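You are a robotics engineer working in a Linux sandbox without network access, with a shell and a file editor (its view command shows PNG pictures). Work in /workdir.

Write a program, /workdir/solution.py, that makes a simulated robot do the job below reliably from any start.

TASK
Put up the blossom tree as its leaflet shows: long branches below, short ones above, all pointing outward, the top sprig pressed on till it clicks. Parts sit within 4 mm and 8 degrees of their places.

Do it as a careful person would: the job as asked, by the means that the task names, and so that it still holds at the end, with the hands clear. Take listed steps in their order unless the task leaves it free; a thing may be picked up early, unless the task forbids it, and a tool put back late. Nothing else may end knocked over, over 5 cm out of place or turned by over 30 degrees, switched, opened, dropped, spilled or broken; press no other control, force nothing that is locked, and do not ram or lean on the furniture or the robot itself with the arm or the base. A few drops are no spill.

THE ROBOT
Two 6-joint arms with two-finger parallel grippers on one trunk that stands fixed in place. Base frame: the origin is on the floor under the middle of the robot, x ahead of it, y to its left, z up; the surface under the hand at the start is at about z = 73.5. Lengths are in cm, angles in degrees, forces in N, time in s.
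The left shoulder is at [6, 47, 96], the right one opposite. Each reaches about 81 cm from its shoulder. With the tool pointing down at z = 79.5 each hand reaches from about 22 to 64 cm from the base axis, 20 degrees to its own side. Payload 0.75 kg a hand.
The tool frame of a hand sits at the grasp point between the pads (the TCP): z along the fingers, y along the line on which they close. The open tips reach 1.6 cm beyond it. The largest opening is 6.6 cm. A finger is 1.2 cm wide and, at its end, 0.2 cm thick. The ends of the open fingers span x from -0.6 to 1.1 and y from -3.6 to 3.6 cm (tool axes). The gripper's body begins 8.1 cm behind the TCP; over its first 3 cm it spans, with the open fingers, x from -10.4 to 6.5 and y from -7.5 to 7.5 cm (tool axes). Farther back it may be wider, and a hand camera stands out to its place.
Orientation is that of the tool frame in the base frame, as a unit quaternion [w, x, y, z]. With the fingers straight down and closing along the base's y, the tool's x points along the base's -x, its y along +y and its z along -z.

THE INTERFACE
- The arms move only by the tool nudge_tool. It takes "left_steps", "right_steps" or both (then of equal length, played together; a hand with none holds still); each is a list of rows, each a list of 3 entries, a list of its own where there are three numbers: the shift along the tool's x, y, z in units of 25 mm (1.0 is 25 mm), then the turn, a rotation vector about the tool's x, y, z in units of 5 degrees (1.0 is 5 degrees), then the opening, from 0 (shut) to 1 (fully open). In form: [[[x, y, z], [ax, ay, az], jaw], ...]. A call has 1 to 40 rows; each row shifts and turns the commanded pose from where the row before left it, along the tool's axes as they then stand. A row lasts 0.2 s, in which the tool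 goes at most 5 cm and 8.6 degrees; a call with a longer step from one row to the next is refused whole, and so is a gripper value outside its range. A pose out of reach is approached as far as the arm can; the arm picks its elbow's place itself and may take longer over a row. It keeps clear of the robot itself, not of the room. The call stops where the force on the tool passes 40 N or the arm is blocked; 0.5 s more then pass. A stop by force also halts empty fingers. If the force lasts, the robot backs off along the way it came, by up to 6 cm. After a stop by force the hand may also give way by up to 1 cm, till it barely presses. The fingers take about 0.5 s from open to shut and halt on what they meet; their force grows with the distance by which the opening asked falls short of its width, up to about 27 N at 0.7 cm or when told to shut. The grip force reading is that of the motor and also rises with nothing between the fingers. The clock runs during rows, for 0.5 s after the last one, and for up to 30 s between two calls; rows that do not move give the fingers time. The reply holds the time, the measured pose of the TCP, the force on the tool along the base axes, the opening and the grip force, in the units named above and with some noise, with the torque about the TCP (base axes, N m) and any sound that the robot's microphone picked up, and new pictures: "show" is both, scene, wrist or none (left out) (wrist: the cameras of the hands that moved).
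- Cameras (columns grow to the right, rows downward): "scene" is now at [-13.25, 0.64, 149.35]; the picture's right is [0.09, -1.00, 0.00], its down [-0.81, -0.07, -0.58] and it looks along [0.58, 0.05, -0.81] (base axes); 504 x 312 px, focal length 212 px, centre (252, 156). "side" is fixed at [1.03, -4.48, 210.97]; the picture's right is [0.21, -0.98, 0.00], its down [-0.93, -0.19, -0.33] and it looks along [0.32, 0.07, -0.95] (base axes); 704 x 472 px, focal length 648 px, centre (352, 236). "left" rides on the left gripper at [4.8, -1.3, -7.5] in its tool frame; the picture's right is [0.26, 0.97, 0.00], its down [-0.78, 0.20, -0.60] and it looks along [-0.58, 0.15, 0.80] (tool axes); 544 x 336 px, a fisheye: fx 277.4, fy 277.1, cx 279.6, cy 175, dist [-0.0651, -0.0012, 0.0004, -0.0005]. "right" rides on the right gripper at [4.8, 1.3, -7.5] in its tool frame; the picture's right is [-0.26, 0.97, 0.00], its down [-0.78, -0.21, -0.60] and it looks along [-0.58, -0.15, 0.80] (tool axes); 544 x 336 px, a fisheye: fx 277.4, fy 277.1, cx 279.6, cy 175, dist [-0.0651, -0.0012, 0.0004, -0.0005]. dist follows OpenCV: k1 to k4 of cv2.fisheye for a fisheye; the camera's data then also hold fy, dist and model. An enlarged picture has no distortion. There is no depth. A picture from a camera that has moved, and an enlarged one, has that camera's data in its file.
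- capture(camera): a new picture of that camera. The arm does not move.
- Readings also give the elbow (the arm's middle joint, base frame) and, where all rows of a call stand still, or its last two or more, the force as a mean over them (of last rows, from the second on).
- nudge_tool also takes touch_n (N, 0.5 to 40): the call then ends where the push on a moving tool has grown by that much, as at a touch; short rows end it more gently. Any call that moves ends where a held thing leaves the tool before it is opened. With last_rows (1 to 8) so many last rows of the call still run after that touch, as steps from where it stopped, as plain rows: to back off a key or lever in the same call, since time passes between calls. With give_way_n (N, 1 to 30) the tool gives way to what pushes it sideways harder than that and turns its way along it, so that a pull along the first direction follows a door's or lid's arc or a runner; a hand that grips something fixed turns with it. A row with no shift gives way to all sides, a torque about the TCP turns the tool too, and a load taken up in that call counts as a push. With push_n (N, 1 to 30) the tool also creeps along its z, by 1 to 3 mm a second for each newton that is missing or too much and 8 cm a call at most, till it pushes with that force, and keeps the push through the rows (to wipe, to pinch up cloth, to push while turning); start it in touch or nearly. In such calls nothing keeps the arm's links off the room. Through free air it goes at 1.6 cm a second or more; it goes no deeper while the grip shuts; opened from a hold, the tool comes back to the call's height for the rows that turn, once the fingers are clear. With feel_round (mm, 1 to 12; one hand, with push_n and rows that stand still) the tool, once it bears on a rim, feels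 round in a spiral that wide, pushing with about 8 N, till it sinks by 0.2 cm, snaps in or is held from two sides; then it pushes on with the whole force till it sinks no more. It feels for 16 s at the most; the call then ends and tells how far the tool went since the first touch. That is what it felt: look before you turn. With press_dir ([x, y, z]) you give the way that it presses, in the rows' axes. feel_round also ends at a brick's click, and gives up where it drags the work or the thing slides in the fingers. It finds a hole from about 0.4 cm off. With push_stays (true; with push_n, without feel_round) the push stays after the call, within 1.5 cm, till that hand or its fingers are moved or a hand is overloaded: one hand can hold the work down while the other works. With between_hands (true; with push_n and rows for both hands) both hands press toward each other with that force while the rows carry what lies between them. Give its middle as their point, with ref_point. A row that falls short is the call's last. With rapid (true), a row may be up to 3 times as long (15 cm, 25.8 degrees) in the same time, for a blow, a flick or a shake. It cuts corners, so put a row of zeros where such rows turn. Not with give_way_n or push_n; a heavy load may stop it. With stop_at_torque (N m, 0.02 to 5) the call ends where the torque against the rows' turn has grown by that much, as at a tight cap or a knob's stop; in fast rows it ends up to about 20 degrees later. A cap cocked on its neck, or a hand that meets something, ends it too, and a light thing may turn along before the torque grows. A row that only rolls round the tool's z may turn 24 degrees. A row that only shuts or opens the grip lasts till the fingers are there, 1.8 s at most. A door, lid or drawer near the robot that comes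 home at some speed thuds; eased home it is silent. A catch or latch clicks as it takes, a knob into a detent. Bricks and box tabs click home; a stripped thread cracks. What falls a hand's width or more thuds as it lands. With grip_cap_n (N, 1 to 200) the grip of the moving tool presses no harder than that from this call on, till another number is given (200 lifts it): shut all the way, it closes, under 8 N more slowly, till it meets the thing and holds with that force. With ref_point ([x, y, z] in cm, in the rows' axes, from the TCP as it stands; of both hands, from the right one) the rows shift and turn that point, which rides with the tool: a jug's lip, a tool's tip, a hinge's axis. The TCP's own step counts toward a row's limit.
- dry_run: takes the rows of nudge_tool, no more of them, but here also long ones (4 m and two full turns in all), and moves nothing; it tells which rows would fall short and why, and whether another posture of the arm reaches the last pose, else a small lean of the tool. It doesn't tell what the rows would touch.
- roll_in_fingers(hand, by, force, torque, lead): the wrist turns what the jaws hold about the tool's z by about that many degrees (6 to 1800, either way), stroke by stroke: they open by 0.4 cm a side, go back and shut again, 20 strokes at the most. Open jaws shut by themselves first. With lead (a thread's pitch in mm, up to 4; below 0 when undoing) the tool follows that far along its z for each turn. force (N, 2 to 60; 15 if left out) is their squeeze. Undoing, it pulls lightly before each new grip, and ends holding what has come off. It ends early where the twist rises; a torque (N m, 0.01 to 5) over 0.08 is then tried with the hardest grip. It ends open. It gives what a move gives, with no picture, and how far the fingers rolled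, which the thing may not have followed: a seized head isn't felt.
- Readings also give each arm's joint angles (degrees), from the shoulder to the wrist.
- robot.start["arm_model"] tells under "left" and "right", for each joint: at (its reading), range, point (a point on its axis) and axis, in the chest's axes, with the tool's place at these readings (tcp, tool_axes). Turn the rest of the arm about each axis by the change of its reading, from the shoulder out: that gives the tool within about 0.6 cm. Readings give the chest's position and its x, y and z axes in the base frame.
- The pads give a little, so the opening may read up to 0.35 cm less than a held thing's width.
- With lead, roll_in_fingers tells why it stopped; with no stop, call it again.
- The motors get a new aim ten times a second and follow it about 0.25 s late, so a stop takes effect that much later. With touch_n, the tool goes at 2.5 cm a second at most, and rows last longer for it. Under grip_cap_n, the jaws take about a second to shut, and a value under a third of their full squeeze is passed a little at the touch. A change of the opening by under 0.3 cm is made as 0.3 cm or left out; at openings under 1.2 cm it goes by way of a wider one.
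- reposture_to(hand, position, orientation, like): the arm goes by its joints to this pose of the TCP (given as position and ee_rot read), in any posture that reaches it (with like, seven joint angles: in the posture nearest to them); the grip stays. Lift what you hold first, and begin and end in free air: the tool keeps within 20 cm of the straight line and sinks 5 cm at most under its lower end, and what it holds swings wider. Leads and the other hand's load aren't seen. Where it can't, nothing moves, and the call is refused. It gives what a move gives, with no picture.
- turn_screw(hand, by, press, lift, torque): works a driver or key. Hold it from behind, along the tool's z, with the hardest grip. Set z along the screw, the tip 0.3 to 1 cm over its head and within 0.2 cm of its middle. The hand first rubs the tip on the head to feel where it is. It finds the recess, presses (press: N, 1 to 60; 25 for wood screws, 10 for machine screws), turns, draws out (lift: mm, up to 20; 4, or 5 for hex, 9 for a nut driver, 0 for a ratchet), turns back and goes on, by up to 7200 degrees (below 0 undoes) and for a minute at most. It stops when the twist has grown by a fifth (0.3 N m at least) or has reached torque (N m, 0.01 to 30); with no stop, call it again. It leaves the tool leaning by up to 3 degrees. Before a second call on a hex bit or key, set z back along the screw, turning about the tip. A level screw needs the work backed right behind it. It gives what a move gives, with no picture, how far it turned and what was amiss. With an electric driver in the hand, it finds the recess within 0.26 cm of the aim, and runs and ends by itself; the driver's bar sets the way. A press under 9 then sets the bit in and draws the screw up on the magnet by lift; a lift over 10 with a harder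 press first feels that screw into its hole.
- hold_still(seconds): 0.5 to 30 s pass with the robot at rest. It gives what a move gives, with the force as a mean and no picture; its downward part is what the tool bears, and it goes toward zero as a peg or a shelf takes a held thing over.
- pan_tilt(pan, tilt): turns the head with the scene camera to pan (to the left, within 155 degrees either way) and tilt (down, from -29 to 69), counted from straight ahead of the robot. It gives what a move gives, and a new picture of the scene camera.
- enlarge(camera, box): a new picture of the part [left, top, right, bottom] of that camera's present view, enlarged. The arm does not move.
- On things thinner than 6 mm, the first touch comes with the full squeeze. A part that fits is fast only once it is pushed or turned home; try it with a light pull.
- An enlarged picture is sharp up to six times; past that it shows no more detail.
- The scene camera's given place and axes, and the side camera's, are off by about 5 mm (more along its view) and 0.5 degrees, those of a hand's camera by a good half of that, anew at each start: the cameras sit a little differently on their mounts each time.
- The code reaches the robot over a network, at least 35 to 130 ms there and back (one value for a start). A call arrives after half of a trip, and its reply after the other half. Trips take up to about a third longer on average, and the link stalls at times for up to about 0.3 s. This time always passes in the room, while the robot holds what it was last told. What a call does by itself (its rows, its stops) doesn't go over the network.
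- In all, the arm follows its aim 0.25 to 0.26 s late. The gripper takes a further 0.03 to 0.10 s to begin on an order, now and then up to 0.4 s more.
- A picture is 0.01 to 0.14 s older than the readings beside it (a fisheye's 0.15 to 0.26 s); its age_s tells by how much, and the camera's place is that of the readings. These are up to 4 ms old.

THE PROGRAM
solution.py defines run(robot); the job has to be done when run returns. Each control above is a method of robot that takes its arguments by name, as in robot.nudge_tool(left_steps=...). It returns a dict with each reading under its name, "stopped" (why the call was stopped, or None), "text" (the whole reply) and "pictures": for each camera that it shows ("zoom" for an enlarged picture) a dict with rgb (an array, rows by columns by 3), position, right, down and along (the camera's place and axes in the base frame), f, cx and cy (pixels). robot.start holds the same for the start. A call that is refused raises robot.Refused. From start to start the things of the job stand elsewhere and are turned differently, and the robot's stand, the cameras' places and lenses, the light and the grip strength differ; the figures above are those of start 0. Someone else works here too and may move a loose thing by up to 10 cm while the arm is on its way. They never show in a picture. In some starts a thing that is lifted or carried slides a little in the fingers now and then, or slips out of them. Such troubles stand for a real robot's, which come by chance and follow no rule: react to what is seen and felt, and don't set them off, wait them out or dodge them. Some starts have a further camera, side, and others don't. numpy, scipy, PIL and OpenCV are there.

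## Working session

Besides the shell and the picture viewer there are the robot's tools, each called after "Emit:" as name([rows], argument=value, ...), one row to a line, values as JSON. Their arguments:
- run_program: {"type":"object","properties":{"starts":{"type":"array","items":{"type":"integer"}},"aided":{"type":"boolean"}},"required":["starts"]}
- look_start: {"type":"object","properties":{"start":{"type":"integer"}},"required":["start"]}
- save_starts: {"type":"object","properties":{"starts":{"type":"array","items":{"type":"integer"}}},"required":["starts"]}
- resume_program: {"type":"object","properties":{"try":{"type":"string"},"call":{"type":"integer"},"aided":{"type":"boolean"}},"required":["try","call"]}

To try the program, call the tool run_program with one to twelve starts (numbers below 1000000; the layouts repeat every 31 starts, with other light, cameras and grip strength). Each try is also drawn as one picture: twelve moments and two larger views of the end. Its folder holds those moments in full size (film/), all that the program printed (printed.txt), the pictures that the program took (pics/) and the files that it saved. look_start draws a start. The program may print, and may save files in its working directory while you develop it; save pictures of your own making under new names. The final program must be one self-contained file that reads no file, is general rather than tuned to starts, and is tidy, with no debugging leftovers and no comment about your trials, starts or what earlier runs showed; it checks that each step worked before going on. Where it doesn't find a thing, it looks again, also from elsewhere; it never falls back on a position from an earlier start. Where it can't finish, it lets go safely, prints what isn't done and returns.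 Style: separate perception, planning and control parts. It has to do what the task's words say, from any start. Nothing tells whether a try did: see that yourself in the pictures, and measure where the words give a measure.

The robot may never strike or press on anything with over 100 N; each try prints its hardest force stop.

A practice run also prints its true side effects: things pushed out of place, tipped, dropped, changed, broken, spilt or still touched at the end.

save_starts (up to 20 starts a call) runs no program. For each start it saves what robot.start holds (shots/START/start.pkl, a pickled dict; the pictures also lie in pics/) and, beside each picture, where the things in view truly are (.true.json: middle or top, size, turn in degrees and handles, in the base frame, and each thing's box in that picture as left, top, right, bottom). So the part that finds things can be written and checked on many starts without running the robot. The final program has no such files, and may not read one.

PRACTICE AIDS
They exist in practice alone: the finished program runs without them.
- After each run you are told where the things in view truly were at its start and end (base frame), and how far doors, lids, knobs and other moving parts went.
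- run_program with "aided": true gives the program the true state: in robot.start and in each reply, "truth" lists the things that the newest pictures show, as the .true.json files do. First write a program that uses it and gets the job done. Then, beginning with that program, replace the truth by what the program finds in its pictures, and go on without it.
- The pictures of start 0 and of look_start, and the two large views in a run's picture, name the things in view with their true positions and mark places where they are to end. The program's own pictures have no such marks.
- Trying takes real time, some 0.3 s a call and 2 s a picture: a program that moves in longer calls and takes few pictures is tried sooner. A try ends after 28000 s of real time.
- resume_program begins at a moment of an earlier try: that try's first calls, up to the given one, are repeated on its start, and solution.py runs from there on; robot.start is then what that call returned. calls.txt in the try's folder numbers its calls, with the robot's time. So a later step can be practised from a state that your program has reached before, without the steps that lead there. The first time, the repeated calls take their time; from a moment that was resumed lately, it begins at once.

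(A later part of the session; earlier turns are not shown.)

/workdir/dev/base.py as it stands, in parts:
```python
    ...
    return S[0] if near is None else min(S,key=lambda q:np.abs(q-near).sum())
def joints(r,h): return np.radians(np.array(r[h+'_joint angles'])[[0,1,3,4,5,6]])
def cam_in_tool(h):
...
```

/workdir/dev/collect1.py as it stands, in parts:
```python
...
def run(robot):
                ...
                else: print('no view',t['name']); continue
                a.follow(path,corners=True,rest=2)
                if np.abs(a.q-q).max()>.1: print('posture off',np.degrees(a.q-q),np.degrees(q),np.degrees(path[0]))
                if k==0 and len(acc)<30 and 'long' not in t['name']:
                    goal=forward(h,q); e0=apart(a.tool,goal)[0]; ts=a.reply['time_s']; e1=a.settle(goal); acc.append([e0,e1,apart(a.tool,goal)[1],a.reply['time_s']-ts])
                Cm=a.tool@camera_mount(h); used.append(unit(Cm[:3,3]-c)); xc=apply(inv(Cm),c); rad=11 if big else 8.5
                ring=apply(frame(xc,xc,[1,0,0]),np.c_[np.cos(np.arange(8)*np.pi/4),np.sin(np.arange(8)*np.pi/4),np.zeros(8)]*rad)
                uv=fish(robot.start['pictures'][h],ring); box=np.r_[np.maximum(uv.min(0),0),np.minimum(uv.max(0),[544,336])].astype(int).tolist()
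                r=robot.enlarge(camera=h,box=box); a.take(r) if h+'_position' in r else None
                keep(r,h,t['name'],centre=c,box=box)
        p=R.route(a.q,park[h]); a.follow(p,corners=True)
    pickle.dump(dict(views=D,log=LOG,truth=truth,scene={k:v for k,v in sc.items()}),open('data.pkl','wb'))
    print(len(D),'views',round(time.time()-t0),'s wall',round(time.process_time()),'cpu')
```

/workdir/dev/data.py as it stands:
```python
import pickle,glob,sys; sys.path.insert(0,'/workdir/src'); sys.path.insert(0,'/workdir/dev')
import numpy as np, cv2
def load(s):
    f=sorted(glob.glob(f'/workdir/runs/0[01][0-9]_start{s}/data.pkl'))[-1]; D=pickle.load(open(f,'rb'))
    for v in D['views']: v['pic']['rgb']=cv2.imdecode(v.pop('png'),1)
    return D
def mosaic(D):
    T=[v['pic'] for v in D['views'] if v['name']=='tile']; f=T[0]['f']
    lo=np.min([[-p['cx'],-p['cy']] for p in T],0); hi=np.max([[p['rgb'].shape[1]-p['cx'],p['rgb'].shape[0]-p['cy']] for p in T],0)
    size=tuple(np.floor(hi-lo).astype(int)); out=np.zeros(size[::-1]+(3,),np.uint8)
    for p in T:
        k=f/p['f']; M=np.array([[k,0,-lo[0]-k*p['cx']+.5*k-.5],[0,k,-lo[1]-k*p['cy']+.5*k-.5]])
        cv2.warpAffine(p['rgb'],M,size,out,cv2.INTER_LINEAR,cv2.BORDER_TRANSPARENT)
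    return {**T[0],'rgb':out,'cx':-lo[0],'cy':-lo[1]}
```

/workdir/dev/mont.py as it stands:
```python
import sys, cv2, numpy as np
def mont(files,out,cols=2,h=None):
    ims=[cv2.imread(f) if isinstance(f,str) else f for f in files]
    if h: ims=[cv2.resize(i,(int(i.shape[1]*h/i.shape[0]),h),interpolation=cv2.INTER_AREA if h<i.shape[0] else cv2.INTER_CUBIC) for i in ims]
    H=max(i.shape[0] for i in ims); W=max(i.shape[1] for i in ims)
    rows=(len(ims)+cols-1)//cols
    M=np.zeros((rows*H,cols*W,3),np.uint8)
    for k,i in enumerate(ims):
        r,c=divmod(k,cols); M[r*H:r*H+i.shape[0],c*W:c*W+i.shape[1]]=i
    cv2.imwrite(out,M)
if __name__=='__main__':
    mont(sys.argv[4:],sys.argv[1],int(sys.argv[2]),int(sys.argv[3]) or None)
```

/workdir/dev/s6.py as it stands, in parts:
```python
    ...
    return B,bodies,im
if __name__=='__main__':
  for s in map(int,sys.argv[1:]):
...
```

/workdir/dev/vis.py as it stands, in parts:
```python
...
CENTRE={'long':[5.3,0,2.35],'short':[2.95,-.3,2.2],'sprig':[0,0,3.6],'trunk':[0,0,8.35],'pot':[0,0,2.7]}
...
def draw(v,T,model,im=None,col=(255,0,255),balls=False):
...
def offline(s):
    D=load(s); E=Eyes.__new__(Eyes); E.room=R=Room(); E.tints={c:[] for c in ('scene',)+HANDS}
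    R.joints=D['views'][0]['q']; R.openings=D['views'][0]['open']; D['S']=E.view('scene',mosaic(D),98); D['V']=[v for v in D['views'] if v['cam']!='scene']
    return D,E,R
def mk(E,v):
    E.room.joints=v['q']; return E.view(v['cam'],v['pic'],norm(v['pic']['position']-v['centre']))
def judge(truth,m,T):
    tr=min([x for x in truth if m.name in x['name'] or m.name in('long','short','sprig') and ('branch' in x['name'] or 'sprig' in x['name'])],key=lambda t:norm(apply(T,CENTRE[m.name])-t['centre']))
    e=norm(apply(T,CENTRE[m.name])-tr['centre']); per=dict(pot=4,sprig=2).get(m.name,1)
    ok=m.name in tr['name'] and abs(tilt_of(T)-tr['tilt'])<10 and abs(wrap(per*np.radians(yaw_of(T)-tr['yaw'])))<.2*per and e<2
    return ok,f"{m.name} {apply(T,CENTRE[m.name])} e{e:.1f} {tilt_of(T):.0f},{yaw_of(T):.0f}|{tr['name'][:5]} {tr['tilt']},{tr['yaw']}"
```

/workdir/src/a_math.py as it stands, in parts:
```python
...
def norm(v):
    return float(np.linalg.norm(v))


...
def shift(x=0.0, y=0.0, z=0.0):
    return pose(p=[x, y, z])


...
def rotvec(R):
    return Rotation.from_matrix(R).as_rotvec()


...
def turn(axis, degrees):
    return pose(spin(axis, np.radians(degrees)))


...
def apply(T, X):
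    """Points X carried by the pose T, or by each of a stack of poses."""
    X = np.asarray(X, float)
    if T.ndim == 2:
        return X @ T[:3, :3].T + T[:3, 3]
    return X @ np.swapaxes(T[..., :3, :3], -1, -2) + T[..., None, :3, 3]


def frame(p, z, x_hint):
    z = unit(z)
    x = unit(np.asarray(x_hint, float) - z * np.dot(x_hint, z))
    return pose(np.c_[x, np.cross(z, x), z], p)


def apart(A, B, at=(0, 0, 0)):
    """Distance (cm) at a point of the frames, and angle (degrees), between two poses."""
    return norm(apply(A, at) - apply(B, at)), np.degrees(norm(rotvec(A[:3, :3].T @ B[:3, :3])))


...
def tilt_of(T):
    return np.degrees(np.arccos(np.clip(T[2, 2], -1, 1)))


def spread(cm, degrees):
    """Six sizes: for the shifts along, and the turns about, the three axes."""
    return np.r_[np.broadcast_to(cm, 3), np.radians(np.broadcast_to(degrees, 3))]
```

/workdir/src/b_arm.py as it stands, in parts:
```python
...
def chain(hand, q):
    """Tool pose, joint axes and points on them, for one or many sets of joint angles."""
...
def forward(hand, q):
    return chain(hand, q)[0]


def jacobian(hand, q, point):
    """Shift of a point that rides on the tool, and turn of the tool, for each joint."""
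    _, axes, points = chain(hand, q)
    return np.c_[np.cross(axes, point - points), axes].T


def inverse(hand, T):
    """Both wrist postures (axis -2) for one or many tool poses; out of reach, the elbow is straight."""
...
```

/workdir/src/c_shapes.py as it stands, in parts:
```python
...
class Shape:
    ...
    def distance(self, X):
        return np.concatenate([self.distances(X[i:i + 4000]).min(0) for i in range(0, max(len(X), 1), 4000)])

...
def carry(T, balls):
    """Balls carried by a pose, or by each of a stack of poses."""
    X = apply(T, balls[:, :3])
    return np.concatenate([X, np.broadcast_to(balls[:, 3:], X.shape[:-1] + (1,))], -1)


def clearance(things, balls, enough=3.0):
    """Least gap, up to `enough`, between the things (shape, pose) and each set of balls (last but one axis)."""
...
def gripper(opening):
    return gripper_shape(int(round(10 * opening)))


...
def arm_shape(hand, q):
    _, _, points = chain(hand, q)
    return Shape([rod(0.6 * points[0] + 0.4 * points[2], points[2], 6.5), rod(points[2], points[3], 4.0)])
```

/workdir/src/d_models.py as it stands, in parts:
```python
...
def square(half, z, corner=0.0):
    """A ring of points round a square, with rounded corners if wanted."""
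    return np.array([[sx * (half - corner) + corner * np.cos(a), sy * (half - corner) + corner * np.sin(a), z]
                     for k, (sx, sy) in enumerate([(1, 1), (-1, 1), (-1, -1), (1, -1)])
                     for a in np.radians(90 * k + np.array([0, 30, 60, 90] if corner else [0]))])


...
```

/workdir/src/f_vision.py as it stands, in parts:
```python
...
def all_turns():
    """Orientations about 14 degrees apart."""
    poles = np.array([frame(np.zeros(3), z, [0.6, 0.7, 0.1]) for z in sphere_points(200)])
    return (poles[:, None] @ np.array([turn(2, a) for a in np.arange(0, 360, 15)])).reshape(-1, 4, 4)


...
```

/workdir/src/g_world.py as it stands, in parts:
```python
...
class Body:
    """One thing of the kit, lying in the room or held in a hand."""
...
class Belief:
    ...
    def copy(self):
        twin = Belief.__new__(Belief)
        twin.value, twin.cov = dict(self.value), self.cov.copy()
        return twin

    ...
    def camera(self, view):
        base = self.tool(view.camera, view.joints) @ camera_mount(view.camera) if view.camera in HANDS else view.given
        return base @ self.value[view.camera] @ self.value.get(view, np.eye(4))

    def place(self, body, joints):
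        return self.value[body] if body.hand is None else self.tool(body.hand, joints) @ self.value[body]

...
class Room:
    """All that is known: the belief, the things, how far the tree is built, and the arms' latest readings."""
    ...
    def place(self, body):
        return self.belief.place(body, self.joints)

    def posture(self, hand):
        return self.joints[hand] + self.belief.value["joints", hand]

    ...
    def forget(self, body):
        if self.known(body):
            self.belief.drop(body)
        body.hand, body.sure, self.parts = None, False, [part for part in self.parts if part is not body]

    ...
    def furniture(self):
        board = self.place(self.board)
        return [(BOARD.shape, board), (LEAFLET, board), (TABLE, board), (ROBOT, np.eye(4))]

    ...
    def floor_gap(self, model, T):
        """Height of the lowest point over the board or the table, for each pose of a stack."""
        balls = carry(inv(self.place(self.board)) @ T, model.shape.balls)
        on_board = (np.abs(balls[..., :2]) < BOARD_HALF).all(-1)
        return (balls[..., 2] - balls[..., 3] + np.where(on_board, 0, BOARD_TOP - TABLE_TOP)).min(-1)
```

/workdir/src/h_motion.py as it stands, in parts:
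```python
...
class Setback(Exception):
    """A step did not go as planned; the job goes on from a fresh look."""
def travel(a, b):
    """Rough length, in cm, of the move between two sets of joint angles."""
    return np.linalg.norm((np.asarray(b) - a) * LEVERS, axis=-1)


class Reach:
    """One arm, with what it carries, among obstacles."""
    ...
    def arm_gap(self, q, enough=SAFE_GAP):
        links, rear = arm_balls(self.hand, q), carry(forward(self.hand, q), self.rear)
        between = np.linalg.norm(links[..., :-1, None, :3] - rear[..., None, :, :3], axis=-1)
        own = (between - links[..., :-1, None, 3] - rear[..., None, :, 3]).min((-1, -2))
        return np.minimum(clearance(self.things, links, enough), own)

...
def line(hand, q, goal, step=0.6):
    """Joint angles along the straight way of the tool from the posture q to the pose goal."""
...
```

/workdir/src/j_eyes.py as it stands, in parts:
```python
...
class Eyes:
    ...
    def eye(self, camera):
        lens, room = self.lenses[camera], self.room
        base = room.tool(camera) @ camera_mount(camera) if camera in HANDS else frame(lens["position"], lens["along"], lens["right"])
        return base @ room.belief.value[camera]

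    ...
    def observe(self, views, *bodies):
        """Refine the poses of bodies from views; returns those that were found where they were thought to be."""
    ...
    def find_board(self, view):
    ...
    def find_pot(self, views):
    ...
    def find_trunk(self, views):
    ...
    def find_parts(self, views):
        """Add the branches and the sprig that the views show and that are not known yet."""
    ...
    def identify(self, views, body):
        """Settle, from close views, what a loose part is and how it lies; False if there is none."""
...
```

View /tmp/m.png

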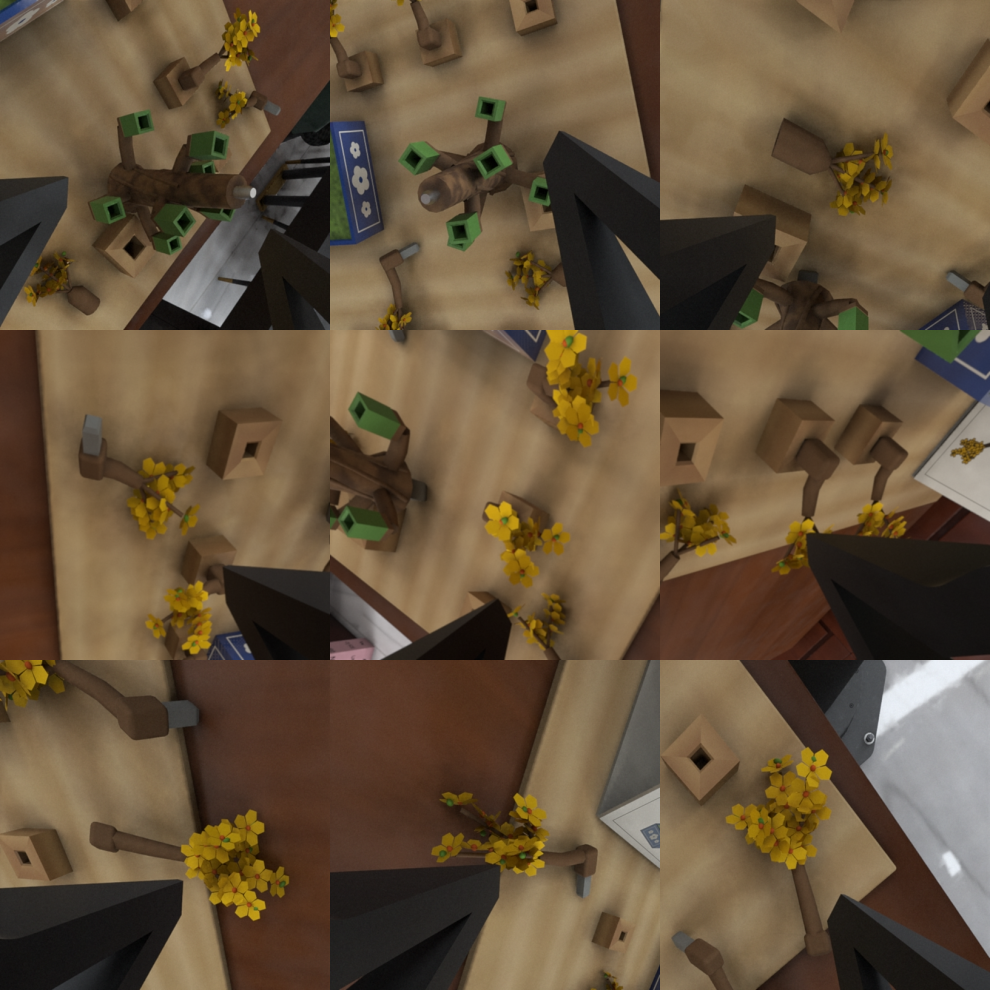

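```bash
cd /workdir; cat > src/k_control.py <<'E'
from j_eyes import *
from i_grasps import *

# A joint rests off its command by a sag, and by a friction band against its last move; both grow with its load.
SAG, SAG_SLOPE = np.radians([0, -0.12, 0, 0, 0, 0]), np.radians([0, -0.85, -0.95, -5.8, -3.5, 0])
BAND, BAND_SLOPE = np.radians([0.23, 0.18, 0.2, 0.09, 0.07, 0.15]), np.radians([0, 0.37, 0.35, 0.8, 0.7, 0])
CARRIED = np.array([[1.2, 1, 1], [1.2, 1, 1], [0, 1, 1], [0, 0, 1], [0, 0, 1], [0, 0, 1]])
STIFFNESS = np.array([70.0, 500.0, 400.0, 22.0, 70.0, 12.0]) * 100


def lag(hand, q):
    """The sag and the friction band of each joint."""
    T, axes, points = chain(hand, q)
    masses = np.stack([points[2], points[3], apply(T, [-1, 0, -12])])
    load = -(np.cross(axes[:, None], masses - points[:, None])[..., 2] * CARRIED).sum(1) / 100
    return SAG + SAG_SLOPE * load, BAND + BAND_SLOPE * np.abs(load)


class Arm:
    """Drives one arm in joint space, allowing for the sag and friction of its soft joints."""

    def __init__(self, robot, room, hand):
        self.robot, self.room, self.hand = robot, room, hand
        self.take(robot.start)
        self.asked, self.extra, self.aim, self.adrift = FULL_OPENING, np.zeros(6), self.read, True

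    def take(self, reply):
        """Keep a reply's readings; the joint readings are refined by the finer reading of the position."""
        for hand in HANDS:
            q = np.radians(np.delete(reply[hand + "_joint angles"], 2))
            tcp = forward(hand, q)[:3, 3]
            J = jacobian(hand, q, tcp)[:3]
            self.room.joints[hand] = q + J.T @ np.linalg.solve(J @ J.T + 400 * np.eye(3), reply[hand + "_position"] - tcp)
            self.room.openings[hand] = reply[hand + "_grip_width"]
        self.reply = reply

    @property
    def read(self):
        return self.room.joints[self.hand]

    @property
    def q(self):
        return self.room.posture(self.hand)

    @property
    def tool(self):
        return self.room.tool(self.hand)

    def rows(self, aims, pace):
        """Rows of the robot's steps that lead the command through these joint angles."""
        rows, last = [], self.aim
        for aim in aims:
            count = 1 + int(np.abs(aim - last).max() / np.radians(11 * pace))
            while True:
                T = forward(self.hand, np.linspace(last, aim, count + 1))
                step = inv(T[:-1]) @ T[1:]
                turns = np.degrees(rotvec(step[:, :3, :3]))
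                excess = max(np.linalg.norm(step[:, :3, 3], axis=1).max() / 4.0, np.linalg.norm(turns, axis=1).max() / 8.4) / pace
                if excess <= 1:
                    break
                count = max(count + 1, int(count * excess))
            rows += [[(s[:3, 3] / 2.5).tolist(), (w / 5).tolist(), self.asked / FULL_OPENING] for s, w in zip(step, turns)]
            last = aim
        return rows

    def command(self, aims, pace=1.0, rest=0):
        rows = self.rows(list(aims) + [aims[-1]] * rest, pace)
        for first in range(0, len(rows), 40):
            self.take(self.robot.nudge_tool(**{self.hand + "_steps": rows[first:first + 40]}))
            if self.reply["stopped"]:
                self.aim, self.extra, self.adrift = self.read + lag(self.hand, self.read)[0], np.zeros(6), True
                raise Setback(f"the {self.hand} arm stopped: {self.reply['stopped']}")
        self.aim = np.array(aims[-1])

    def learn(self, before, sense):
        """Take the lag of the joints that slid freely as a correction of the model."""
        sag, band = lag(self.hand, self.read)
        sliding = (self.read - before) * sense > np.radians(0.08)
        self.extra = np.where(sliding, self.aim - self.read - sag - sense * band, self.extra)

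    def follow(self, path, pace=1.0, rest=1, corners=False, free=True, force=None):
        """Go through joint waypoints, the first being where the arm is; a force (point, vector) is led in on the way."""
        path, before = np.array(path) - self.room.belief.value["joints", self.hand], self.read
        count = len(path) - 1
        ahead = path[np.minimum(np.arange(count) + (1 if corners else 3), count)] - path[:-1]
        ahead[-1] = path[-1] - path[max(count - (1 if corners else 3), 0)]
        sense = np.clip(ahead / np.radians(0.06), -1, 1)
        sag, band = np.swapaxes([lag(self.hand, q) for q in path[1:]], 0, 1)
        aims = path[1:] + sag + sense * band + self.extra
        if force is not None:
            aims += np.linspace(0, 1, count + 1)[1:, None] * (force[1] @ jacobian(self.hand, self.q, force[0])[:3]) / STIFFNESS
        self.command(np.repeat(aims, 2, 0)[:-1] if corners else aims, pace, rest)
        if free:
            self.learn(before, np.trunc(sense[-1]))

    def slide(self, goal, step=0.6, **options):
        """Move the tool in a straight line."""
        self.follow(line(self.hand, self.q, goal, step), **options)

    def settle(self, goal, point=(0, 0, 0), tolerance=0.07, tries=5):
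        """Correct the joints one by one until a point of the tool is where the goal pose has it."""
        for _ in range(tries):
            far, angle = apart(self.tool, goal, point)
            if far < tolerance and angle < 8 * tolerance or far > 1.5:
                break
            at, before, weight = apply(self.tool, point), self.read, np.array([1, 1, 1, 6, 6, 6.0])
            J = jacobian(self.hand, self.q, at) * weight[:, None]
            error = np.r_[apply(goal, point) - at, rotvec(goal[:3, :3] @ self.tool[:3, :3].T)] * weight
            step = np.linalg.solve(J.T @ J + np.diag([30, 60, 40, 0.5, 2, 0.5]), J.T @ error)
            step[np.abs(step) * np.linalg.norm(J, axis=0) < 0.2 * tolerance] = 0
            sag, band = lag(self.hand, self.read)
            sense, lead = np.sign(step), self.aim - self.read - sag - self.extra
            self.command([self.read + sag + self.extra + np.where(sense * lead > band, lead, sense * band) + step], rest=1)
            self.learn(before, sense)
        return apart(self.tool, goal, point)[0]

    def grip(self, opening, rest=2):
        self.asked = min(opening, FULL_OPENING)
        self.command([self.aim], rest=rest)
        return self.room.openings[self.hand]

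    def anchor(self):
        """Make the robot's command agree with ours again, where the arm is; only in free air."""
        self.aim, self.extra = self.read + lag(self.hand, self.read)[0], np.zeros(6)
        T, angles = forward(self.hand, self.aim), np.degrees(self.aim).tolist()
        quaternion = np.roll(Rotation.from_matrix(T[:3, :3]).as_quat(), 1)
        self.take(self.robot.reposture_to(hand=self.hand, position=T[:3, 3].tolist(), orientation=quaternion.tolist(),
                                          like=angles[:2] + [0.0] + angles[2:]))
        self.adrift = False
E
cat > src/i_grasps.py <<'E'
from h_motion import *

PLAY, BACK = 1.3, 4.5


def padded(opening):
    """Balls that fill a hand, with a margin that grows from the fingertips to its body."""
    balls = gripper(opening).balls.copy()
    balls[:, 3] += np.clip(-0.07 * balls[:, 2], 0, 0.5)
    return balls


class Grasps:
    """All the ways to hold one kind of part: tool poses in the part's frame, with width, site and drawback."""

    def __init__(self, model, sites):
        rows = []
        for site, (point, axis, width, step, depths, drawback) in enumerate(sites):
            base = frame(point, axis, [1, 0, 0.01])
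            for azimuth in np.arange(0, 180 if step else 1, step or 1):
                for lean in range(0, 360, 15):
                    for depth in depths:
                        G = base @ turn(2, azimuth) @ turn(1, lean) @ shift(z=depth - 1.6)
                        cost = drawback + 0.8 * (depths[0] - depth)
                        rows += [(G, width, site, cost), (G @ turn(2, 180), width, site, cost)]
        self.model = model
        self.tool, self.width, self.site, self.cost = (np.array(column) for column in zip(*rows))
        self.point = np.array([site[0] for site in sites], float)[self.site]
        gaps = np.array([self.own_gap(G, width) for G, width in zip(self.tool, self.width)])
        self.cost = self.cost + 2 * np.maximum(0.45 - gaps, 0)
        for name in ("tool", "width", "site", "cost", "point"):
            setattr(self, name, getattr(self, name)[gaps > 0.1])

    def own_gap(self, G, width):
        """How far the part stays from the hand that comes up to it and shuts, where it is not to be touched."""
        part = carry(inv(G), self.model.shape.balls)
        shut = gripper(width + 0.5).distance(part[:, :3]) - part[:, 3]
        coming = np.concatenate([part + [0, 0, back, 0] for back in (0, 1.5, 3)])
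        return min(shut.min() + 0.25, (gripper(width + PLAY).distance(coming[:, :3]) - coming[:, 3]).min())

    def beside(self, G, width, wanted):
        """Drawback of each wanted grasp while another hand holds the part with G; infinite where the hands would meet."""
        cost, other = np.full(len(self.tool), np.inf), [(gripper(width + 0.6 * PLAY), G)]
        wanted = wanted & (self.tool[:, :3, 2] @ G[:3, 2] < 0.6)
        for own in np.unique(self.width[wanted]):
            rows = np.flatnonzero(wanted & (self.width == own))
            gap = clearance(other, carry(self.tool[rows], padded(own + PLAY)), 1.0)
            cost[rows] = np.where(gap > 0.3, 2.5 * (1 - gap) ** 2, np.inf)
        return cost

    @cached_property
    def pairs(self):
        """The same for every two grasps."""
        cost = np.array([self.beside(G, width, self.site > site) for G, width, site in zip(self.tool, self.width, self.site)], np.float32)
        return np.minimum(cost, cost.T)


@lru_cache(maxsize=None)
def grasps_for(model):
    peg = ([0, 0, -1.3], UP, 0.8, 90, (0.6,), 0.3)
    knob = ([0, 0, 1.3], UP, 1.4, 0, (0.8, 0.4), 0.0)
    sites = {"long": [knob, peg, ([1.7, 0, 1.73], [1, 0, 0.09], 1.04, 15, (0.6,), 0.7), ([3.0, 0, 1.94], [1, 0, 0.33], 0.97, 15, (0.6,), 1.2)],
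             "short": [knob, peg, ([1.65, 0, 1.9], [1, 0, 0.45], 1.0, 15, (0.6,), 0.9)],
             "sprig": [([0, 0, 1.2], UP, 2.1, 15, (0.9, 0.6), 0.0)],
             "trunk": [([0, 0, 14.6], UP, 2.15, 15, (0.9,), 0.0), ([0, 0, 1.3], UP, 1.6, 90, (0.9,), 1.0)]}
    return Grasps(model, sites[model.name])
E
cat > /tmp/t.py <<'E'
from k_control import *
import time
for m in (LONG,SHORT,SPRIG,TRUNK):
    t=time.time(); g=grasps_for(m); P=np.isfinite(g.pairs); n=g.site.max()+1
    print(m.name,np.bincount(g.site),round(time.time()-t,1),'with no partner',(~P.any(1)).sum()); print(np.array([[P[g.site==a][:,g.site==b].mean() for b in range(n)] for a in range(n)]).round(2))
E
dev/py /tmp/t.py
```

```text
long [ 75  71 224 294] 4.2 with no partner 31
[[0.   0.33 0.15 0.37]
 [0.33 0.   0.49 0.48]
 [0.15 0.49 0.   0.01]
 [0.37 0.48 0.01 0.  ]]
short [ 74  73 214] 0.9 with no partner 57
[[0.   0.32 0.09]
 [0.32 0.   0.41]
 [0.09 0.41 0.  ]]
sprig [906] 0.1 with no partner 906
[[0.]]
trunk [288  52] 0.2 with no partner 0
[[0.   0.95]
 [0.95 0.  ]]
```

```bash
cd /workdir; cat > src/l_plan.py <<'E'
from k_control import *

HAND_OVER, LIFT, HOVER = 3.0, 3.0, 1.2
DEPTH = {"trunk": TRUNK_PEG, "long": BRANCH_PEG, "short": BRANCH_PEG, "sprig": PIN_TOP - TRUNK_TOP}
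SPRIG_TURNS = [(0.0, 0), (1.5, 180), (3.0, 45), (3.0, -45), (3.0, 135), (3.0, -135)]


def strain(q, slack=0.0):
    """Drawback of working in these postures; infinite near a limit or with a straight wrist."""
    margin = np.degrees(np.concatenate([np.minimum(q - JOINT_LOW, JOINT_HIGH - q), np.abs(q[..., 4:5]) - np.radians(6)], -1))
    return np.where(margin.min(-1) < 4 - 3 * slack, np.inf, 1.5 * np.square(np.maximum(1 - margin / 18, 0)).sum(-1))


def action_costs(hand, now, things, tools, widths, slack=0.0):
    """For rows of tool poses to go through, with the fingers opened for a width: the drawback and the first posture."""
    q = np.moveaxis(inverse(hand, tools), -2, 1)
    cost = strain(q, slack).max(-1) + np.where(np.ptp(q, axis=2).max(-1) > 0.7, np.inf, travel(now, q[:, :, 0]) / 250)
    q, cost = q[np.arange(len(q)), cost.argmin(1)], cost.min(1)
    gap, least = np.ones(len(q)), 0.15 - 0.2 * slack
    for width in np.unique(widths):
        reach, balls = Reach(hand, things, width + PLAY), padded(width + PLAY)
        for moment in range(tools.shape[1]):
            rows = np.flatnonzero((widths == width) & (gap > least) & np.isfinite(cost))
            if len(rows):
                gap[rows] = np.minimum(gap[rows], clearance(things, carry(tools[rows, moment], balls), 1.0))
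                if moment in (0, tools.shape[1] - 1):
                    gap[rows] = np.minimum(gap[rows], reach.arm_gap(q[rows, moment], 1.5) - 0.3)
    return np.where(gap > least, cost + 2.5 * (1 - gap) ** 2, np.inf), q[:, 0]


def approach(tools):
    """The tool poses of a grasp or a release: backed off, half way, lifted, and at the thing."""
    return np.stack([tools @ shift(z=-BACK), tools @ shift(z=-BACK / 2), shift(z=LIFT) @ tools, tools], 1)


class Planner:
    """Chooses grasps, hand-overs and seats."""

    def __init__(self, room):
        self.room = room

    def scenery(self, *without):
        return self.room.things(without) + self.room.furniture()

    def host(self, model):
        return self.room.pot if model is TRUNK else self.room.trunk

    def put_costs(self, hand, model, things, seat, holds, widths, slack=0.0):
        tools, high = seat @ holds, DEPTH[model.name] + HOVER
        moments = [shift(z=high) @ tools, shift(z=high / 2) @ tools, tools @ shift(z=-BACK), tools @ shift(z=-BACK / 2), tools]
        return action_costs(hand, self.room.posture(hand), things, np.stack(moments, 1), widths, slack)

    def all_puts(self, model, things, seat):
        """The drawback of each grasp (columns) of each hand (rows) for setting a part on its seat."""
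        grasps = grasps_for(model)
        return np.array([self.put_costs(hand, model, things, seat, grasps.tool, grasps.width)[0] + grasps.cost for hand in HANDS])

    def ease(self, pot, trunk, places, filled):
        """The least drawback of filling each of these places of a tree that stands so."""
        room, costs = self.room, []
        for index in places:
            model, seat = PLACES[index]
            things = [(POT.shape, pot), (TRUNK.shape, trunk)] + [(PLACES[k][0].shape, trunk @ PLACES[k][1]) for k in filled if k != index]
            costs.append(min(self.all_puts(model, things + room.furniture(), trunk @ seat).min(), 9))
        return np.array(costs)

    def seats(self, model):
        """Where the next part of this kind may go: drawback, number of the place, and pose in its host's frame."""
        room = self.room
        pot = room.place(room.pot)
        if model is TRUNK:
            seats = [turn(2, 90 * k) @ TRUNK_SEAT for k in range(4)]
            costs = np.array([self.ease(pot, pot @ seat, range(4, 7), range(7)).sum() for seat in seats])
            return [(0.5 * (cost - costs.min()), None, seat) for cost, seat in zip(costs, seats)]
        if model is SPRIG:
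            return [(drawback, 7, PLACES[7][1] @ turn(2, angle)) for drawback, angle in SPRIG_TURNS]
        free = [k for k, place in enumerate(PLACES) if place[0] is model and k not in room.mounted]
        last = self.ease(pot, room.place(room.trunk), free, [*room.mounted, *free])
        loss = last - self.ease(pot, room.place(room.trunk), free, room.mounted)
        return [(loss.max() - own, k, PLACES[k][1]) for own, k in zip(loss, free)]

    def outlook(self, model, seats, without):
        """The drawback still to come, with hand-overs, once a hand (rows) has a part with a grasp (columns)."""
        grasps, things, host = grasps_for(model), self.scenery(*without), self.room.place(self.host(model))
        ahead = np.min([drawback + self.all_puts(model, things, host @ seat) for drawback, _, seat in seats], 0)
        for _ in range(3):
            ahead = np.minimum(ahead, HAND_OVER + 0.5 * grasps.cost + (grasps.pairs + ahead[::-1, None]).min(-1))
        return ahead

    def pick_costs(self, hand, body):
        room, grasps = self.room, grasps_for(body.model)
        cost, q = action_costs(hand, room.posture(hand), self.scenery(body), approach(room.place(body) @ grasps.tool), grasps.width)
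        return cost + 0.3 * grasps.cost, q

    def best_pick(self, bodies, ahead):
        """The body, the hand, the grasp and the posture to begin with; with no way onward, any grasp, to set it down anew."""
        best = (np.inf,)
        for body in bodies:
            for hand, onward in zip(HANDS, ahead):
                cost, q = self.pick_costs(hand, body)
                cost = cost + np.minimum(onward, 25) + 2 * body.failures + RANDOM.uniform(0, 0.01 + body.failures, len(cost))
                best = min(best, (cost.min(), body, hand, cost.argmin(), q[cost.argmin()]), key=lambda choice: choice[0])
        return best[1:] or None

    def best_put(self, body, seats, width):
        """For a part as it is held: the drawback, the number of the place, the seat, and the posture over it."""
        hold, things, host = inv(self.room.belief.value[body])[None], self.scenery(body), self.room.place(self.host(body.model))
        choices = []
        for drawback, index, seat in seats:
            cost, q = self.put_costs(body.hand, body.model, things, host @ seat, hold, np.array([width]), slack=1.0)
            choices.append((drawback + cost[0], index, seat, q[0]))
        return min(choices, key=lambda choice: choice[0])

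    def takes(self, body, ahead, width):
        """The drawback of each grasp with which the other hand could take the part over."""
        grasps, hold = grasps_for(body.model), inv(self.room.belief.value[body])
        onward = ahead[HANDS.index(OTHER[body.hand])]
        far = np.linalg.norm(grasps.point - apply(hold, [0, 0, 0.9]), axis=1) > 1.2
        return HAND_OVER + grasps.beside(hold, width, np.isfinite(onward) & far) + onward

    def meeting(self, body, grasp, width):
        """Postures, over the board and low, in which one hand offers the part and the other comes up to it."""
        room, giver, taker, grasps = self.room, body.hand, OTHER[body.hand], grasps_for(body.model)
        board, things, T = room.place(room.board), self.scenery(body), np.tile(all_turns(), (3, 1, 1))
        spots = RANDOM.uniform([-30, -22, 9], [0, 22, 34], (len(T), 3))
        T[:, :3, 3] = apply(board, spots) - apply(T, [body.model.shape.middle])[:, 0]
        giving, taking = T @ inv(room.belief.value[body]), T @ grasps.tool[grasp]
        cost = 0.05 * spots[:, 2] + 0.12 * np.maximum(-22 - spots[:, 0], 0)
        for hand, tools in ((giver, giving), (taker, taking)):
            q = inverse(hand, tools)
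            cost = cost + (strain(q) + travel(room.posture(hand), q) / 150).min(1)
        order = np.argsort(cost)[:min(400, np.isfinite(cost).sum())]
        order = order[clearance(things, carry(T[order], body.model.shape.balls)) > SAFE_GAP] if len(order) else order
        if not len(order):
            return None
        backed = [np.stack([tools[order] @ shift(z=-back) for back in backs], 1) for tools, backs in ((giving, (0, BACK)), (taking, (BACK, 0)))]
        (give, offered), (take, poised) = (action_costs(hand, room.posture(hand), things, tools, np.full(len(order), wide))
                                           for hand, tools, wide in zip((giver, taker), backed, (width, grasps.width[grasp])))
        total = cost[order] + give + take
        for k in np.argsort(total)[:min(20, np.isfinite(total).sum())]:
            arms = [Reach(hand, things + [(arm_shape(OTHER[hand], other), np.eye(4))], 2).gap(q)
                    for hand, q, other in ((giver, offered[k], poised[k]), (taker, poised[k], offered[k]))]
            if min(arms) > 1.5:
                return offered[k], poised[k]
        return None
E
cat > dev/p1.py <<'E'
# kinematic walk-through of the plan on the recorded starts
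from vis import *
from l_plan import *
import os,pickle
def surveyed(s):
    f=f'/workdir/dev/room{s}.pkl'
    if not os.path.exists(f):
        D,E,R=offline(s); S=D['S']; E.find_board(S); E.find_pot([S]); E.find_trunk([S]); E.find_parts([S])
        pickle.dump(([(b.model.name,R.place(b)) for b in [R.board,R.pot,R.trunk]+R.parts],R.joints),open(f,'wb'))
    L,q=pickle.load(open(f,'rb')); R=Room(); R.joints=q; R.openings={h:6.6 for h in HANDS}
    for k,(n,T) in enumerate(L):
        b=[R.board,R.pot,R.trunk][k] if k<3 else Body({m.name:m for m in (LONG,SHORT,SPRIG)}[n])
        if k>2: R.parts.append(b)
        R.belief.put(b,T,spread(.1,1))
    return R
if __name__=='__main__':
  for s in map(int,sys.argv[2:]):
    R=surveyed(s); P=Planner(R); t0=time.time(); R.belief.value[R.pot]=shift(x=-float(sys.argv[1]))@R.place(R.pot)
    print('start',s,[round(norm(R.place(R.pot)[:2,3]-SHOULDER[h][:2])) for h in HANDS])
    for m in [TRUNK]+[p[0] for p in PLACES]:
        t=time.time(); seats=P.seats(m); bodies=[R.trunk] if m is TRUNK else [b for b in R.parts if b.model is m]
        if not bodies: print('  none',m.name); continue
        ahead=P.outlook(m,seats,bodies[:1] if m is TRUNK else []); g=grasps_for(m)
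        c=P.best_pick(bodies,ahead)
        if not c: print('  no pick',m.name,[f'{tilt_of(R.place(b)):.0f}' for b in bodies]); R.parts.remove(bodies[0]); continue
        b,h,k,q=c; txt=f'  {m.name} tilt {tilt_of(R.place(b)):.0f} pick {h[0]}{g.site[k]} {P.pick_costs(h,b)[0][k]:.1f} ahead {ahead[HANDS.index(h)][k]:.1f}'
        for _ in range(4):
            b.hand=h; R.belief.value[b]=inv(g.tool[k]); put=P.best_put(b,seats,g.width[k]); takes=P.takes(b,ahead,g.width[k])
            if put[0]<=takes.min()+.5: break
            for k2 in np.argsort(takes)[:4]:
                mt=P.meeting(b,k2,g.width[k])
                if mt: break
                txt+=' (no meeting)'
            h,k=OTHER[h],k2; txt+=f' > {h[0]}{g.site[k]}'+(f' at {forward(h,mt[1])[:3,3].round()}' if mt else '')
        print(txt,f'put {put[1]} {put[0]:.1f} lean {tilt_of(forward(h,put[3])@turn(0,180)):.0f}  {time.time()-t:.1f}s')
        if m is TRUNK: b.hand=None; R.belief.value[b]=R.place(R.pot)@put[2]; R.planted=True
        else: R.forget(b); R.mounted[put[1]]=put[2]
E
dev/py dev/p1.py 0 13 19 10 17 4 12 16
```

```text
start 13 [76, 67]
  trunk tilt 0 pick r0 0.2 ahead 3.6 put None 3.6 lean 60  0.5s
  long tilt 42 pick l0 0.3 ahead 4.5 > r3 at [40. -0. 88.] put 2 0.3 lean 71  3.3s
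  long tilt 29 pick l0 0.3 ahead 4.5 > r3 at [ 42. -11.  91.] put 0 0.3 lean 43  0.4s
  long tilt 81 pick l3 1.5 ahead 5.7 > r0 at [38. -7. 90.] put 1 0.7 lean 15  0.2s
  no pick long ['54']
  short tilt 127 pick r1 0.3 ahead 8.5 > l0 at [34.  4. 92.] > r2 at [37. -9. 93.] put 4 0.3 lean 50  1.0s
  short tilt 2 pick r2 1.2 ahead 1.5 put 6 0.4 lean 38  0.1s
  no pick short ['40']
  sprig tilt 91 pick l0 0.8 ahead inf put 7 inf lean 90  0.3s
start 19 [85, 66]
  trunk tilt 99 pick r1 0.6 ahead inf put None inf lean 135  0.2s
  long tilt 57 pick l2 0.4 ahead 5.1 > r1 at [50. -2. 88.] put 1 1.5 lean 75  0.5s
  long tilt 19 pick l3 0.7 ahead 10.4 > r0 at [45. -6. 88.] > l1 at [39. 13. 93.] > r0 at [ 36. -10.  88.] put 2 0.7 lean 15  0.5s
  long tilt 63 pick l2 0.5 ahead 11.0 > r1 at [44. -1. 92.] > l0 at [40.  0. 89.] > r3 at [40. -8. 91.] put 3 0.3 lean 43  0.4s
  no pick long ['123']
  short tilt 101 pick r2 0.6 ahead 8.1 > l1 at [36.  2. 92.] > r2 at [44. -6. 87.] put 4 0.3 lean 50  0.3s
  short tilt 87 pick r2 1.9 ahead 4.3 put 6 3.2 lean 90  0.1s
  short tilt 126 pick r1 0.3 ahead 8.9 > l0 at [34. -5. 91.] > r2 at [39.  2. 89.] put 5 1.2 lean 76  0.2s
  no pick sprig ['88']
start 10 [64, 72]
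  trunk tilt 0 pick l0 0.3 ahead 0.3 put None 0.3 lean 45  0.3s
  long tilt 27 pick l0 0.3 ahead 0.6 put 3 0.6 lean 15  0.5s
  long tilt 61 pick l2 0.4 ahead 1.1 put 0 0.4 lean 31  0.4s
  long tilt 2 pick l0 1.3 ahead 7.5 > r1 at [36.  8. 90.] > l2 at [35. -6. 90.] put 2 0.4 lean 30  0.4s
  no pick long ['40']
  short tilt 131 pick r1 0.4 ahead 4.1 > l0 at [38.  6. 91.] put 5 0.9 lean 45  0.4s
  short tilt 104 pick r1 0.3 ahead 4.6 > l2 at [34.  9. 91.] put 6 0.3 lean 38  0.2s
  short tilt 40 pick r2 1.4 ahead 12.6 put 4 inf lean 38  0.1s
  sprig tilt 93 pick r0 0.8 ahead inf put 7 inf lean 75  0.2s
start 17 [70, 63]
  trunk tilt 0 pick r0 0.2 ahead 0.3 put None 0.3 lean 60  0.4s
  long tilt 4 pick l3 1.0 ahead 1.9 put 1 0.7 lean 48  0.6s
  long tilt 53 pick r2 0.6 ahead 1.1 put 0 0.4 lean 31  0.5s
  long tilt 42 pick l2 0.4 ahead 1.4 put 3 0.7 lean 45  0.4s
  long tilt 42 pick l0 0.3 ahead 4.6 > r3 at [43.  2. 93.] put 2 0.4 lean 57  0.3s
  short tilt 127 pick r1 0.3 ahead 5.0 > l2 at [36.  7. 90.] put 5 0.8 lean 63  0.4s
  no pick short ['87']
  none short
  sprig tilt 97 pick r0 0.4 ahead 0.3 put 7 0.3 lean 60  0.3s
start 4 [95, 52]
  trunk tilt 0 pick r0 0.2 ahead 0.2 put None 0.2 lean 30  0.4s
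  long tilt 56 pick r2 0.8 ahead 1.4 put 3 0.7 lean 31  0.6s
  long tilt 7 pick r3 2.0 ahead 7.6 > l1 at [44.  2. 90.] > r0 at [42. -3. 87.] put 0 0.8 lean 15  0.6s
  long tilt 4 pick l3 0.8 ahead 10.8 > r0 at [36.  3. 85.] > l1 at [44. 15. 93.] > r0 at [ 43. -15.  95.] put 2 1.0 lean 15  0.5s
  no pick long ['4']
  short tilt 44 pick r0 1.5 ahead 1.6 put 5 1.3 lean 60  0.3s
  short tilt 129 pick r2 1.0 ahead 7.1 > l1 at [43.  2. 89.] > r0 at [44. -3. 90.] put 4 0.3 lean 0  0.4s
  no pick short ['123']
  sprig tilt 88 pick r0 2.1 ahead 3.6 put 7 3.2 lean 60  0.3s
start 12 [62, 64]
  trunk tilt 0 pick l0 0.3 ahead 0.3 put None 0.3 lean 45  0.5s
  long tilt 5 pick l0 0.4 ahead 0.7 put 3 0.4 lean 15  0.6s
  long tilt 53 pick l2 0.4 ahead 1.1 put 0 0.4 lean 30  0.4s
  long tilt 4 pick l2 1.0 ahead 1.2 put 2 0.5 lean 18  0.3s
  no pick long ['9']
  short tilt 127 pick r1 0.4 ahead 4.2 > l0 at [37. -9. 96.] put 5 1.1 lean 30  0.4s
  short tilt 90 pick r2 0.8 ahead 8.8 > l1 at [ 36. -10.  97.] > r0 at [ 34. -22.  92.] put 6 1.6 lean 30  0.3s
  no pick short ['85']
  sprig tilt 95 pick r0 0.6 ahead inf put 7 inf lean 135  0.3s
start 16 [83, 64]
  trunk tilt 0 pick r0 0.2 ahead 0.8 put None 0.8 lean 60  0.3s
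  long tilt 2 pick r3 1.6 ahead 2.9 put 1 1.6 lean 55  0.4s
  long tilt 42 pick l1 0.6 ahead 4.1 > r0 at [39. -4. 91.] put 2 0.5 lean 15  0.4s
  long tilt 52 pick l3 0.6 ahead 10.8 > r0 at [45. -2. 91.] > l1 at [40.  7. 95.] > r2 at [ 38. -12.  94.] put 3 0.4 lean 31  0.4s
  long tilt 4 pick l3 0.6 ahead inf put 0 inf lean 29  0.1s
  short tilt 127 pick l1 0.4 ahead 4.5 > r2 at [42. -2. 89.] put 4 0.3 lean 38  0.3s
  short tilt 127 pick l1 0.7 ahead 4.5 > r2 at [39. -4. 92.] put 5 0.3 lean 38  0.2s
  short tilt 141 pick r2 0.5 ahead 7.7 > l1 at [39.  3. 92.] > r0 at [45.  4. 97.] put 6 0.4 lean 15  0.2s
  sprig tilt 105 pick r0 0.6 ahead inf put 7 inf lean 105  0.2s
```

```bash
cd /workdir; cat > dev/s8.py <<'E'
# survey, calibrate and identify on the recorded starts; saves the poses for the planner
from vis import *
import pickle
for s in map(int,sys.argv[1:]):
    D,E,R=offline(s); S=D['S']; park=dict(R.joints); E.find_board(S); E.find_pot([S]); E.find_trunk([S]); E.find_parts([S]); t=time.time(); txt=''
    for h in HANDS:
        for nm,b in (('trunk',R.trunk),('pot',R.pot)):
            for v in D['V']:
                if v['cam']==h and nm in v['name']: txt+=f" {nm[0]}{len(E.observe([mk(E,v)],b))}"
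    print('start',s,txt,round(time.time()-t,1),[np.degrees(R.belief.value['joints',h]).round(1) for h in HANDS]); t=time.time(); ims=[]
    for b in list(R.parts):
        c=apply(R.place(b),CENTRE[b.model.name]); vs=[v for v in D['V'] if norm(v['centre']-c)<5 and ('branch' in v['name'] or 'sprig' in v['name'])]
        vs=[v for v in vs if v['cam']==vs[0]['cam']][:2]; V=[mk(E,v) for v in vs]
        if not V: print('   no views'); continue
        ok=E.identify(V,b); good,line=judge(D['truth'],b.model,R.place(b))
        if not(ok and good): print('  ',ok,good,line); ims+=[draw(v,inv(R.belief.camera(v))@R.place(b),b.model) for v in V]
    print('   floor',np.array([R.floor_gap(b.model,R.place(b)) for b in R.parts]),round(time.time()-t,1))
    if ims: mont(ims,f'/tmp/s{s}.png',2,400)
    pickle.dump(([(b.model.name,R.place(b)) for b in [R.board,R.pot,R.trunk]+R.parts],park),open(f'/workdir/dev/room{s}.pkl','wb'))
E
(dev/py dev/s8.py 13 19 10 17 > /tmp/a.txt 2>&1 &  dev/py dev/s8.py 4 12 16 > /tmp/b.txt 2>&1; wait); cat /tmp/a.txt /tmp/b.txt
```

```text
start 13  t1 t1 t1 p1 p1 t1 t1 t1 p1 p1 1.3 [array([-0.2, -0. ,  0.4, -0.1, -1.2,  3.4]), array([-0. , -0.3,  0.5,  0.7, -1.5,  0.4])]
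   False True short [ 43.93 -20.44  78.61] e0.2 6,-92|short 1,-88.0
   floor [-0.04 -0.28 -0.12 -0.06  0.06 -0.31 -0.04  0.32] 7.4
Traceback (most recent call last):
  File "/workdir/dev/s8.py", line 9, in <module>
    if v['cam']==h and nm in v['name']: txt+=f" {nm[0]}{len(E.observe([mk(E,v)],b))}"
                                                            ~~~~~~~~~^^^^^^^^^^^^^
  File "/workdir/src/j_eyes.py", line 114, in observe
    guesses = {body: self.near(room.belief, views, body, depths[body]) for body in bodies}
                     ~~~~~~~~~^^^^^^^^^^^^^^^^^^^^^^^^^^^^^^^^^^^^^^^^
  File "/workdir/src/j_eyes.py", line 88, in near
    model, T = body.model, belief.place(body, views[-1].joints)
                           ~~~~~~~~~~~~^^^^^^^^^^^^^^^^^^^^^^^^
  File "/workdir/src/g_world.py", line 77, in place
    return self.value[body] if body.hand is None else self.tool(body.hand, joints) @ self.value[body]
           ~~~~~~~~~~^^^^^^
KeyError: <g_world.Body object at 0x7f581721cbb0>
start 4  t1 t1 t1 t1 t1 t1 p0 p1 1.4 [array([ 0.2, -0.3,  0.1, -1.1, -1.1,  1.8]), array([ 0.8,  0.1, -0.1, -1.4, -1.8, -0.1])]
   floor [-0.17  0.23 -0.07  0.01  0.37  0.37  0.05  0.48] 7.5
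start 12  t1 t1 t1 p1 p1 t1 t1 t1 p1 p1 1.0 [array([ 0.8,  0.5, -0.7, -2.5, -0.3, -1.1]), array([ 0.6,  0.3, -0.3, -1.5, -1. ,  0. ])]
   floor [-0.12  0.04 -0.07 -0.14  0.32  0.28 -0.24  0.29] 8.1
start 16  t1 t1 t1 p1 p1 t1 t1 t1 p1 p1 1.2 [array([-1.3,  0.1,  0.1,  3.5,  0.6, -0.3]), array([ 0.2, -0.1,  0.3, -0.7, -0.1, -0.4])]
   no views
   floor [-0.18 -0.06  0.01  0.03  0.27 -0.38 -0.06 -0.01] 6.2
```

```bash
cd /workdir; cat > /tmp/t.py <<'E'
from vis import *
D,E,R=offline(19); S=D['S']; E.find_board(S)
orig=E.adopt
def adopt(views,body,fit,sigma):
    ok=orig(views,body,fit,sigma); print(ok,round(fit[0],1),fit[3],judge(D['truth'],body.model,fit[2])); return ok
E.adopt=adopt
for k in range(6):
    R.forget(R.trunk); E.find_pot([S]); E.find_trunk([S])
E
dev/py /tmp/t.py; dev/py dev/s8.py 10 17
```

```text
True 0 [104.31 115.77] (True, 'pot [ 63.6  -15.54  77.1 ] e0.5 0,-15|blue  0,75.0')
True 41.3 [ 76.98 104.01] (True, 'trunk [52.36  1.21 79.15] e0.8 99,-65|tree  99,-65.0')
True 0 [104.01 116.06] (True, 'pot [ 63.53 -15.55  77.1 ] e0.5 0,-15|blue  0,75.0')
False 26.5 [ 44.96 104.01] (np.False_, 'trunk [51.77  0.79 79.02] e1.4 109,-154|tree  99,-65.0')
True 0 [104.01 116.06] (True, 'pot [ 63.54 -15.55  77.1 ] e0.5 0,-15|blue  0,75.0')
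True 41.4 [ 77.28 103.72] (True, 'trunk [52.28  1.21 79.2 ] e0.9 99,-65|tree  99,-65.0')
True 0 [104.31 116.06] (True, 'pot [ 63.5  -15.55  77.1 ] e0.5 0,-15|blue  0,75.0')
True 41.6 [ 77.28 104.01] (True, 'trunk [52.35  1.21 79.08] e0.8 99,-65|tree  99,-65.0')
True 0 [103.72 116.35] (True, 'pot [ 63.49 -15.55  77.1 ] e0.5 0,-15|blue  0,75.0')
False 26.0 [ 50.83 103.43] (True, 'trunk [52.29  1.19 79.11] e0.8 103,-66|tree  99,-65.0')
True 0 [104.6  115.77] (True, 'pot [ 63.49 -15.55  77.1 ] e0.5 0,-15|blue  0,75.0')
True 40.8 [ 76.1  104.01] (True, 'trunk [52.23  1.2  79.2 ] e0.9 99,-65|tree  99,-65.0')
start 10  t1 t1 t1 p1 p1 t0 t1 t1 p1 p1 1.4 [array([-0.9,  0.1, -0. ,  1.5,  3.5, -1.4]), array([ 0.7, -0.1, -0.3, -2.4,  1.6,  0.1])]
   False True short [ 36.88 -30.53  74.79] e0.8 106,-162|short 105,-160.0
   no views
   floor [-0.07 -0.4  -0.02 -0.15  0.25 -0.15  0.23  0.1 ] 7.4
start 17  t1 t1 t1 p1 p1 t1 t1 t1 p1 p1 1.4 [array([ 0.2, -0.1,  0.4, -1.8,  0.9,  1.5]), array([ 1.4, -0.2,  0.3, -2.3, -0.6,  1.4])]
   False False sprig [ 52.23 -26.57  76.06] e0.5 105,144|short 89,-117.0
   False False sprig [ 51.96 -26.46  76.1 ] e0.7 114,-146|short 89,-117.0
   floor [-0.18 -0.21 -0.19 -0.16 -0.21  0.1   0.08 -0.24 -1.39] 7.7
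```

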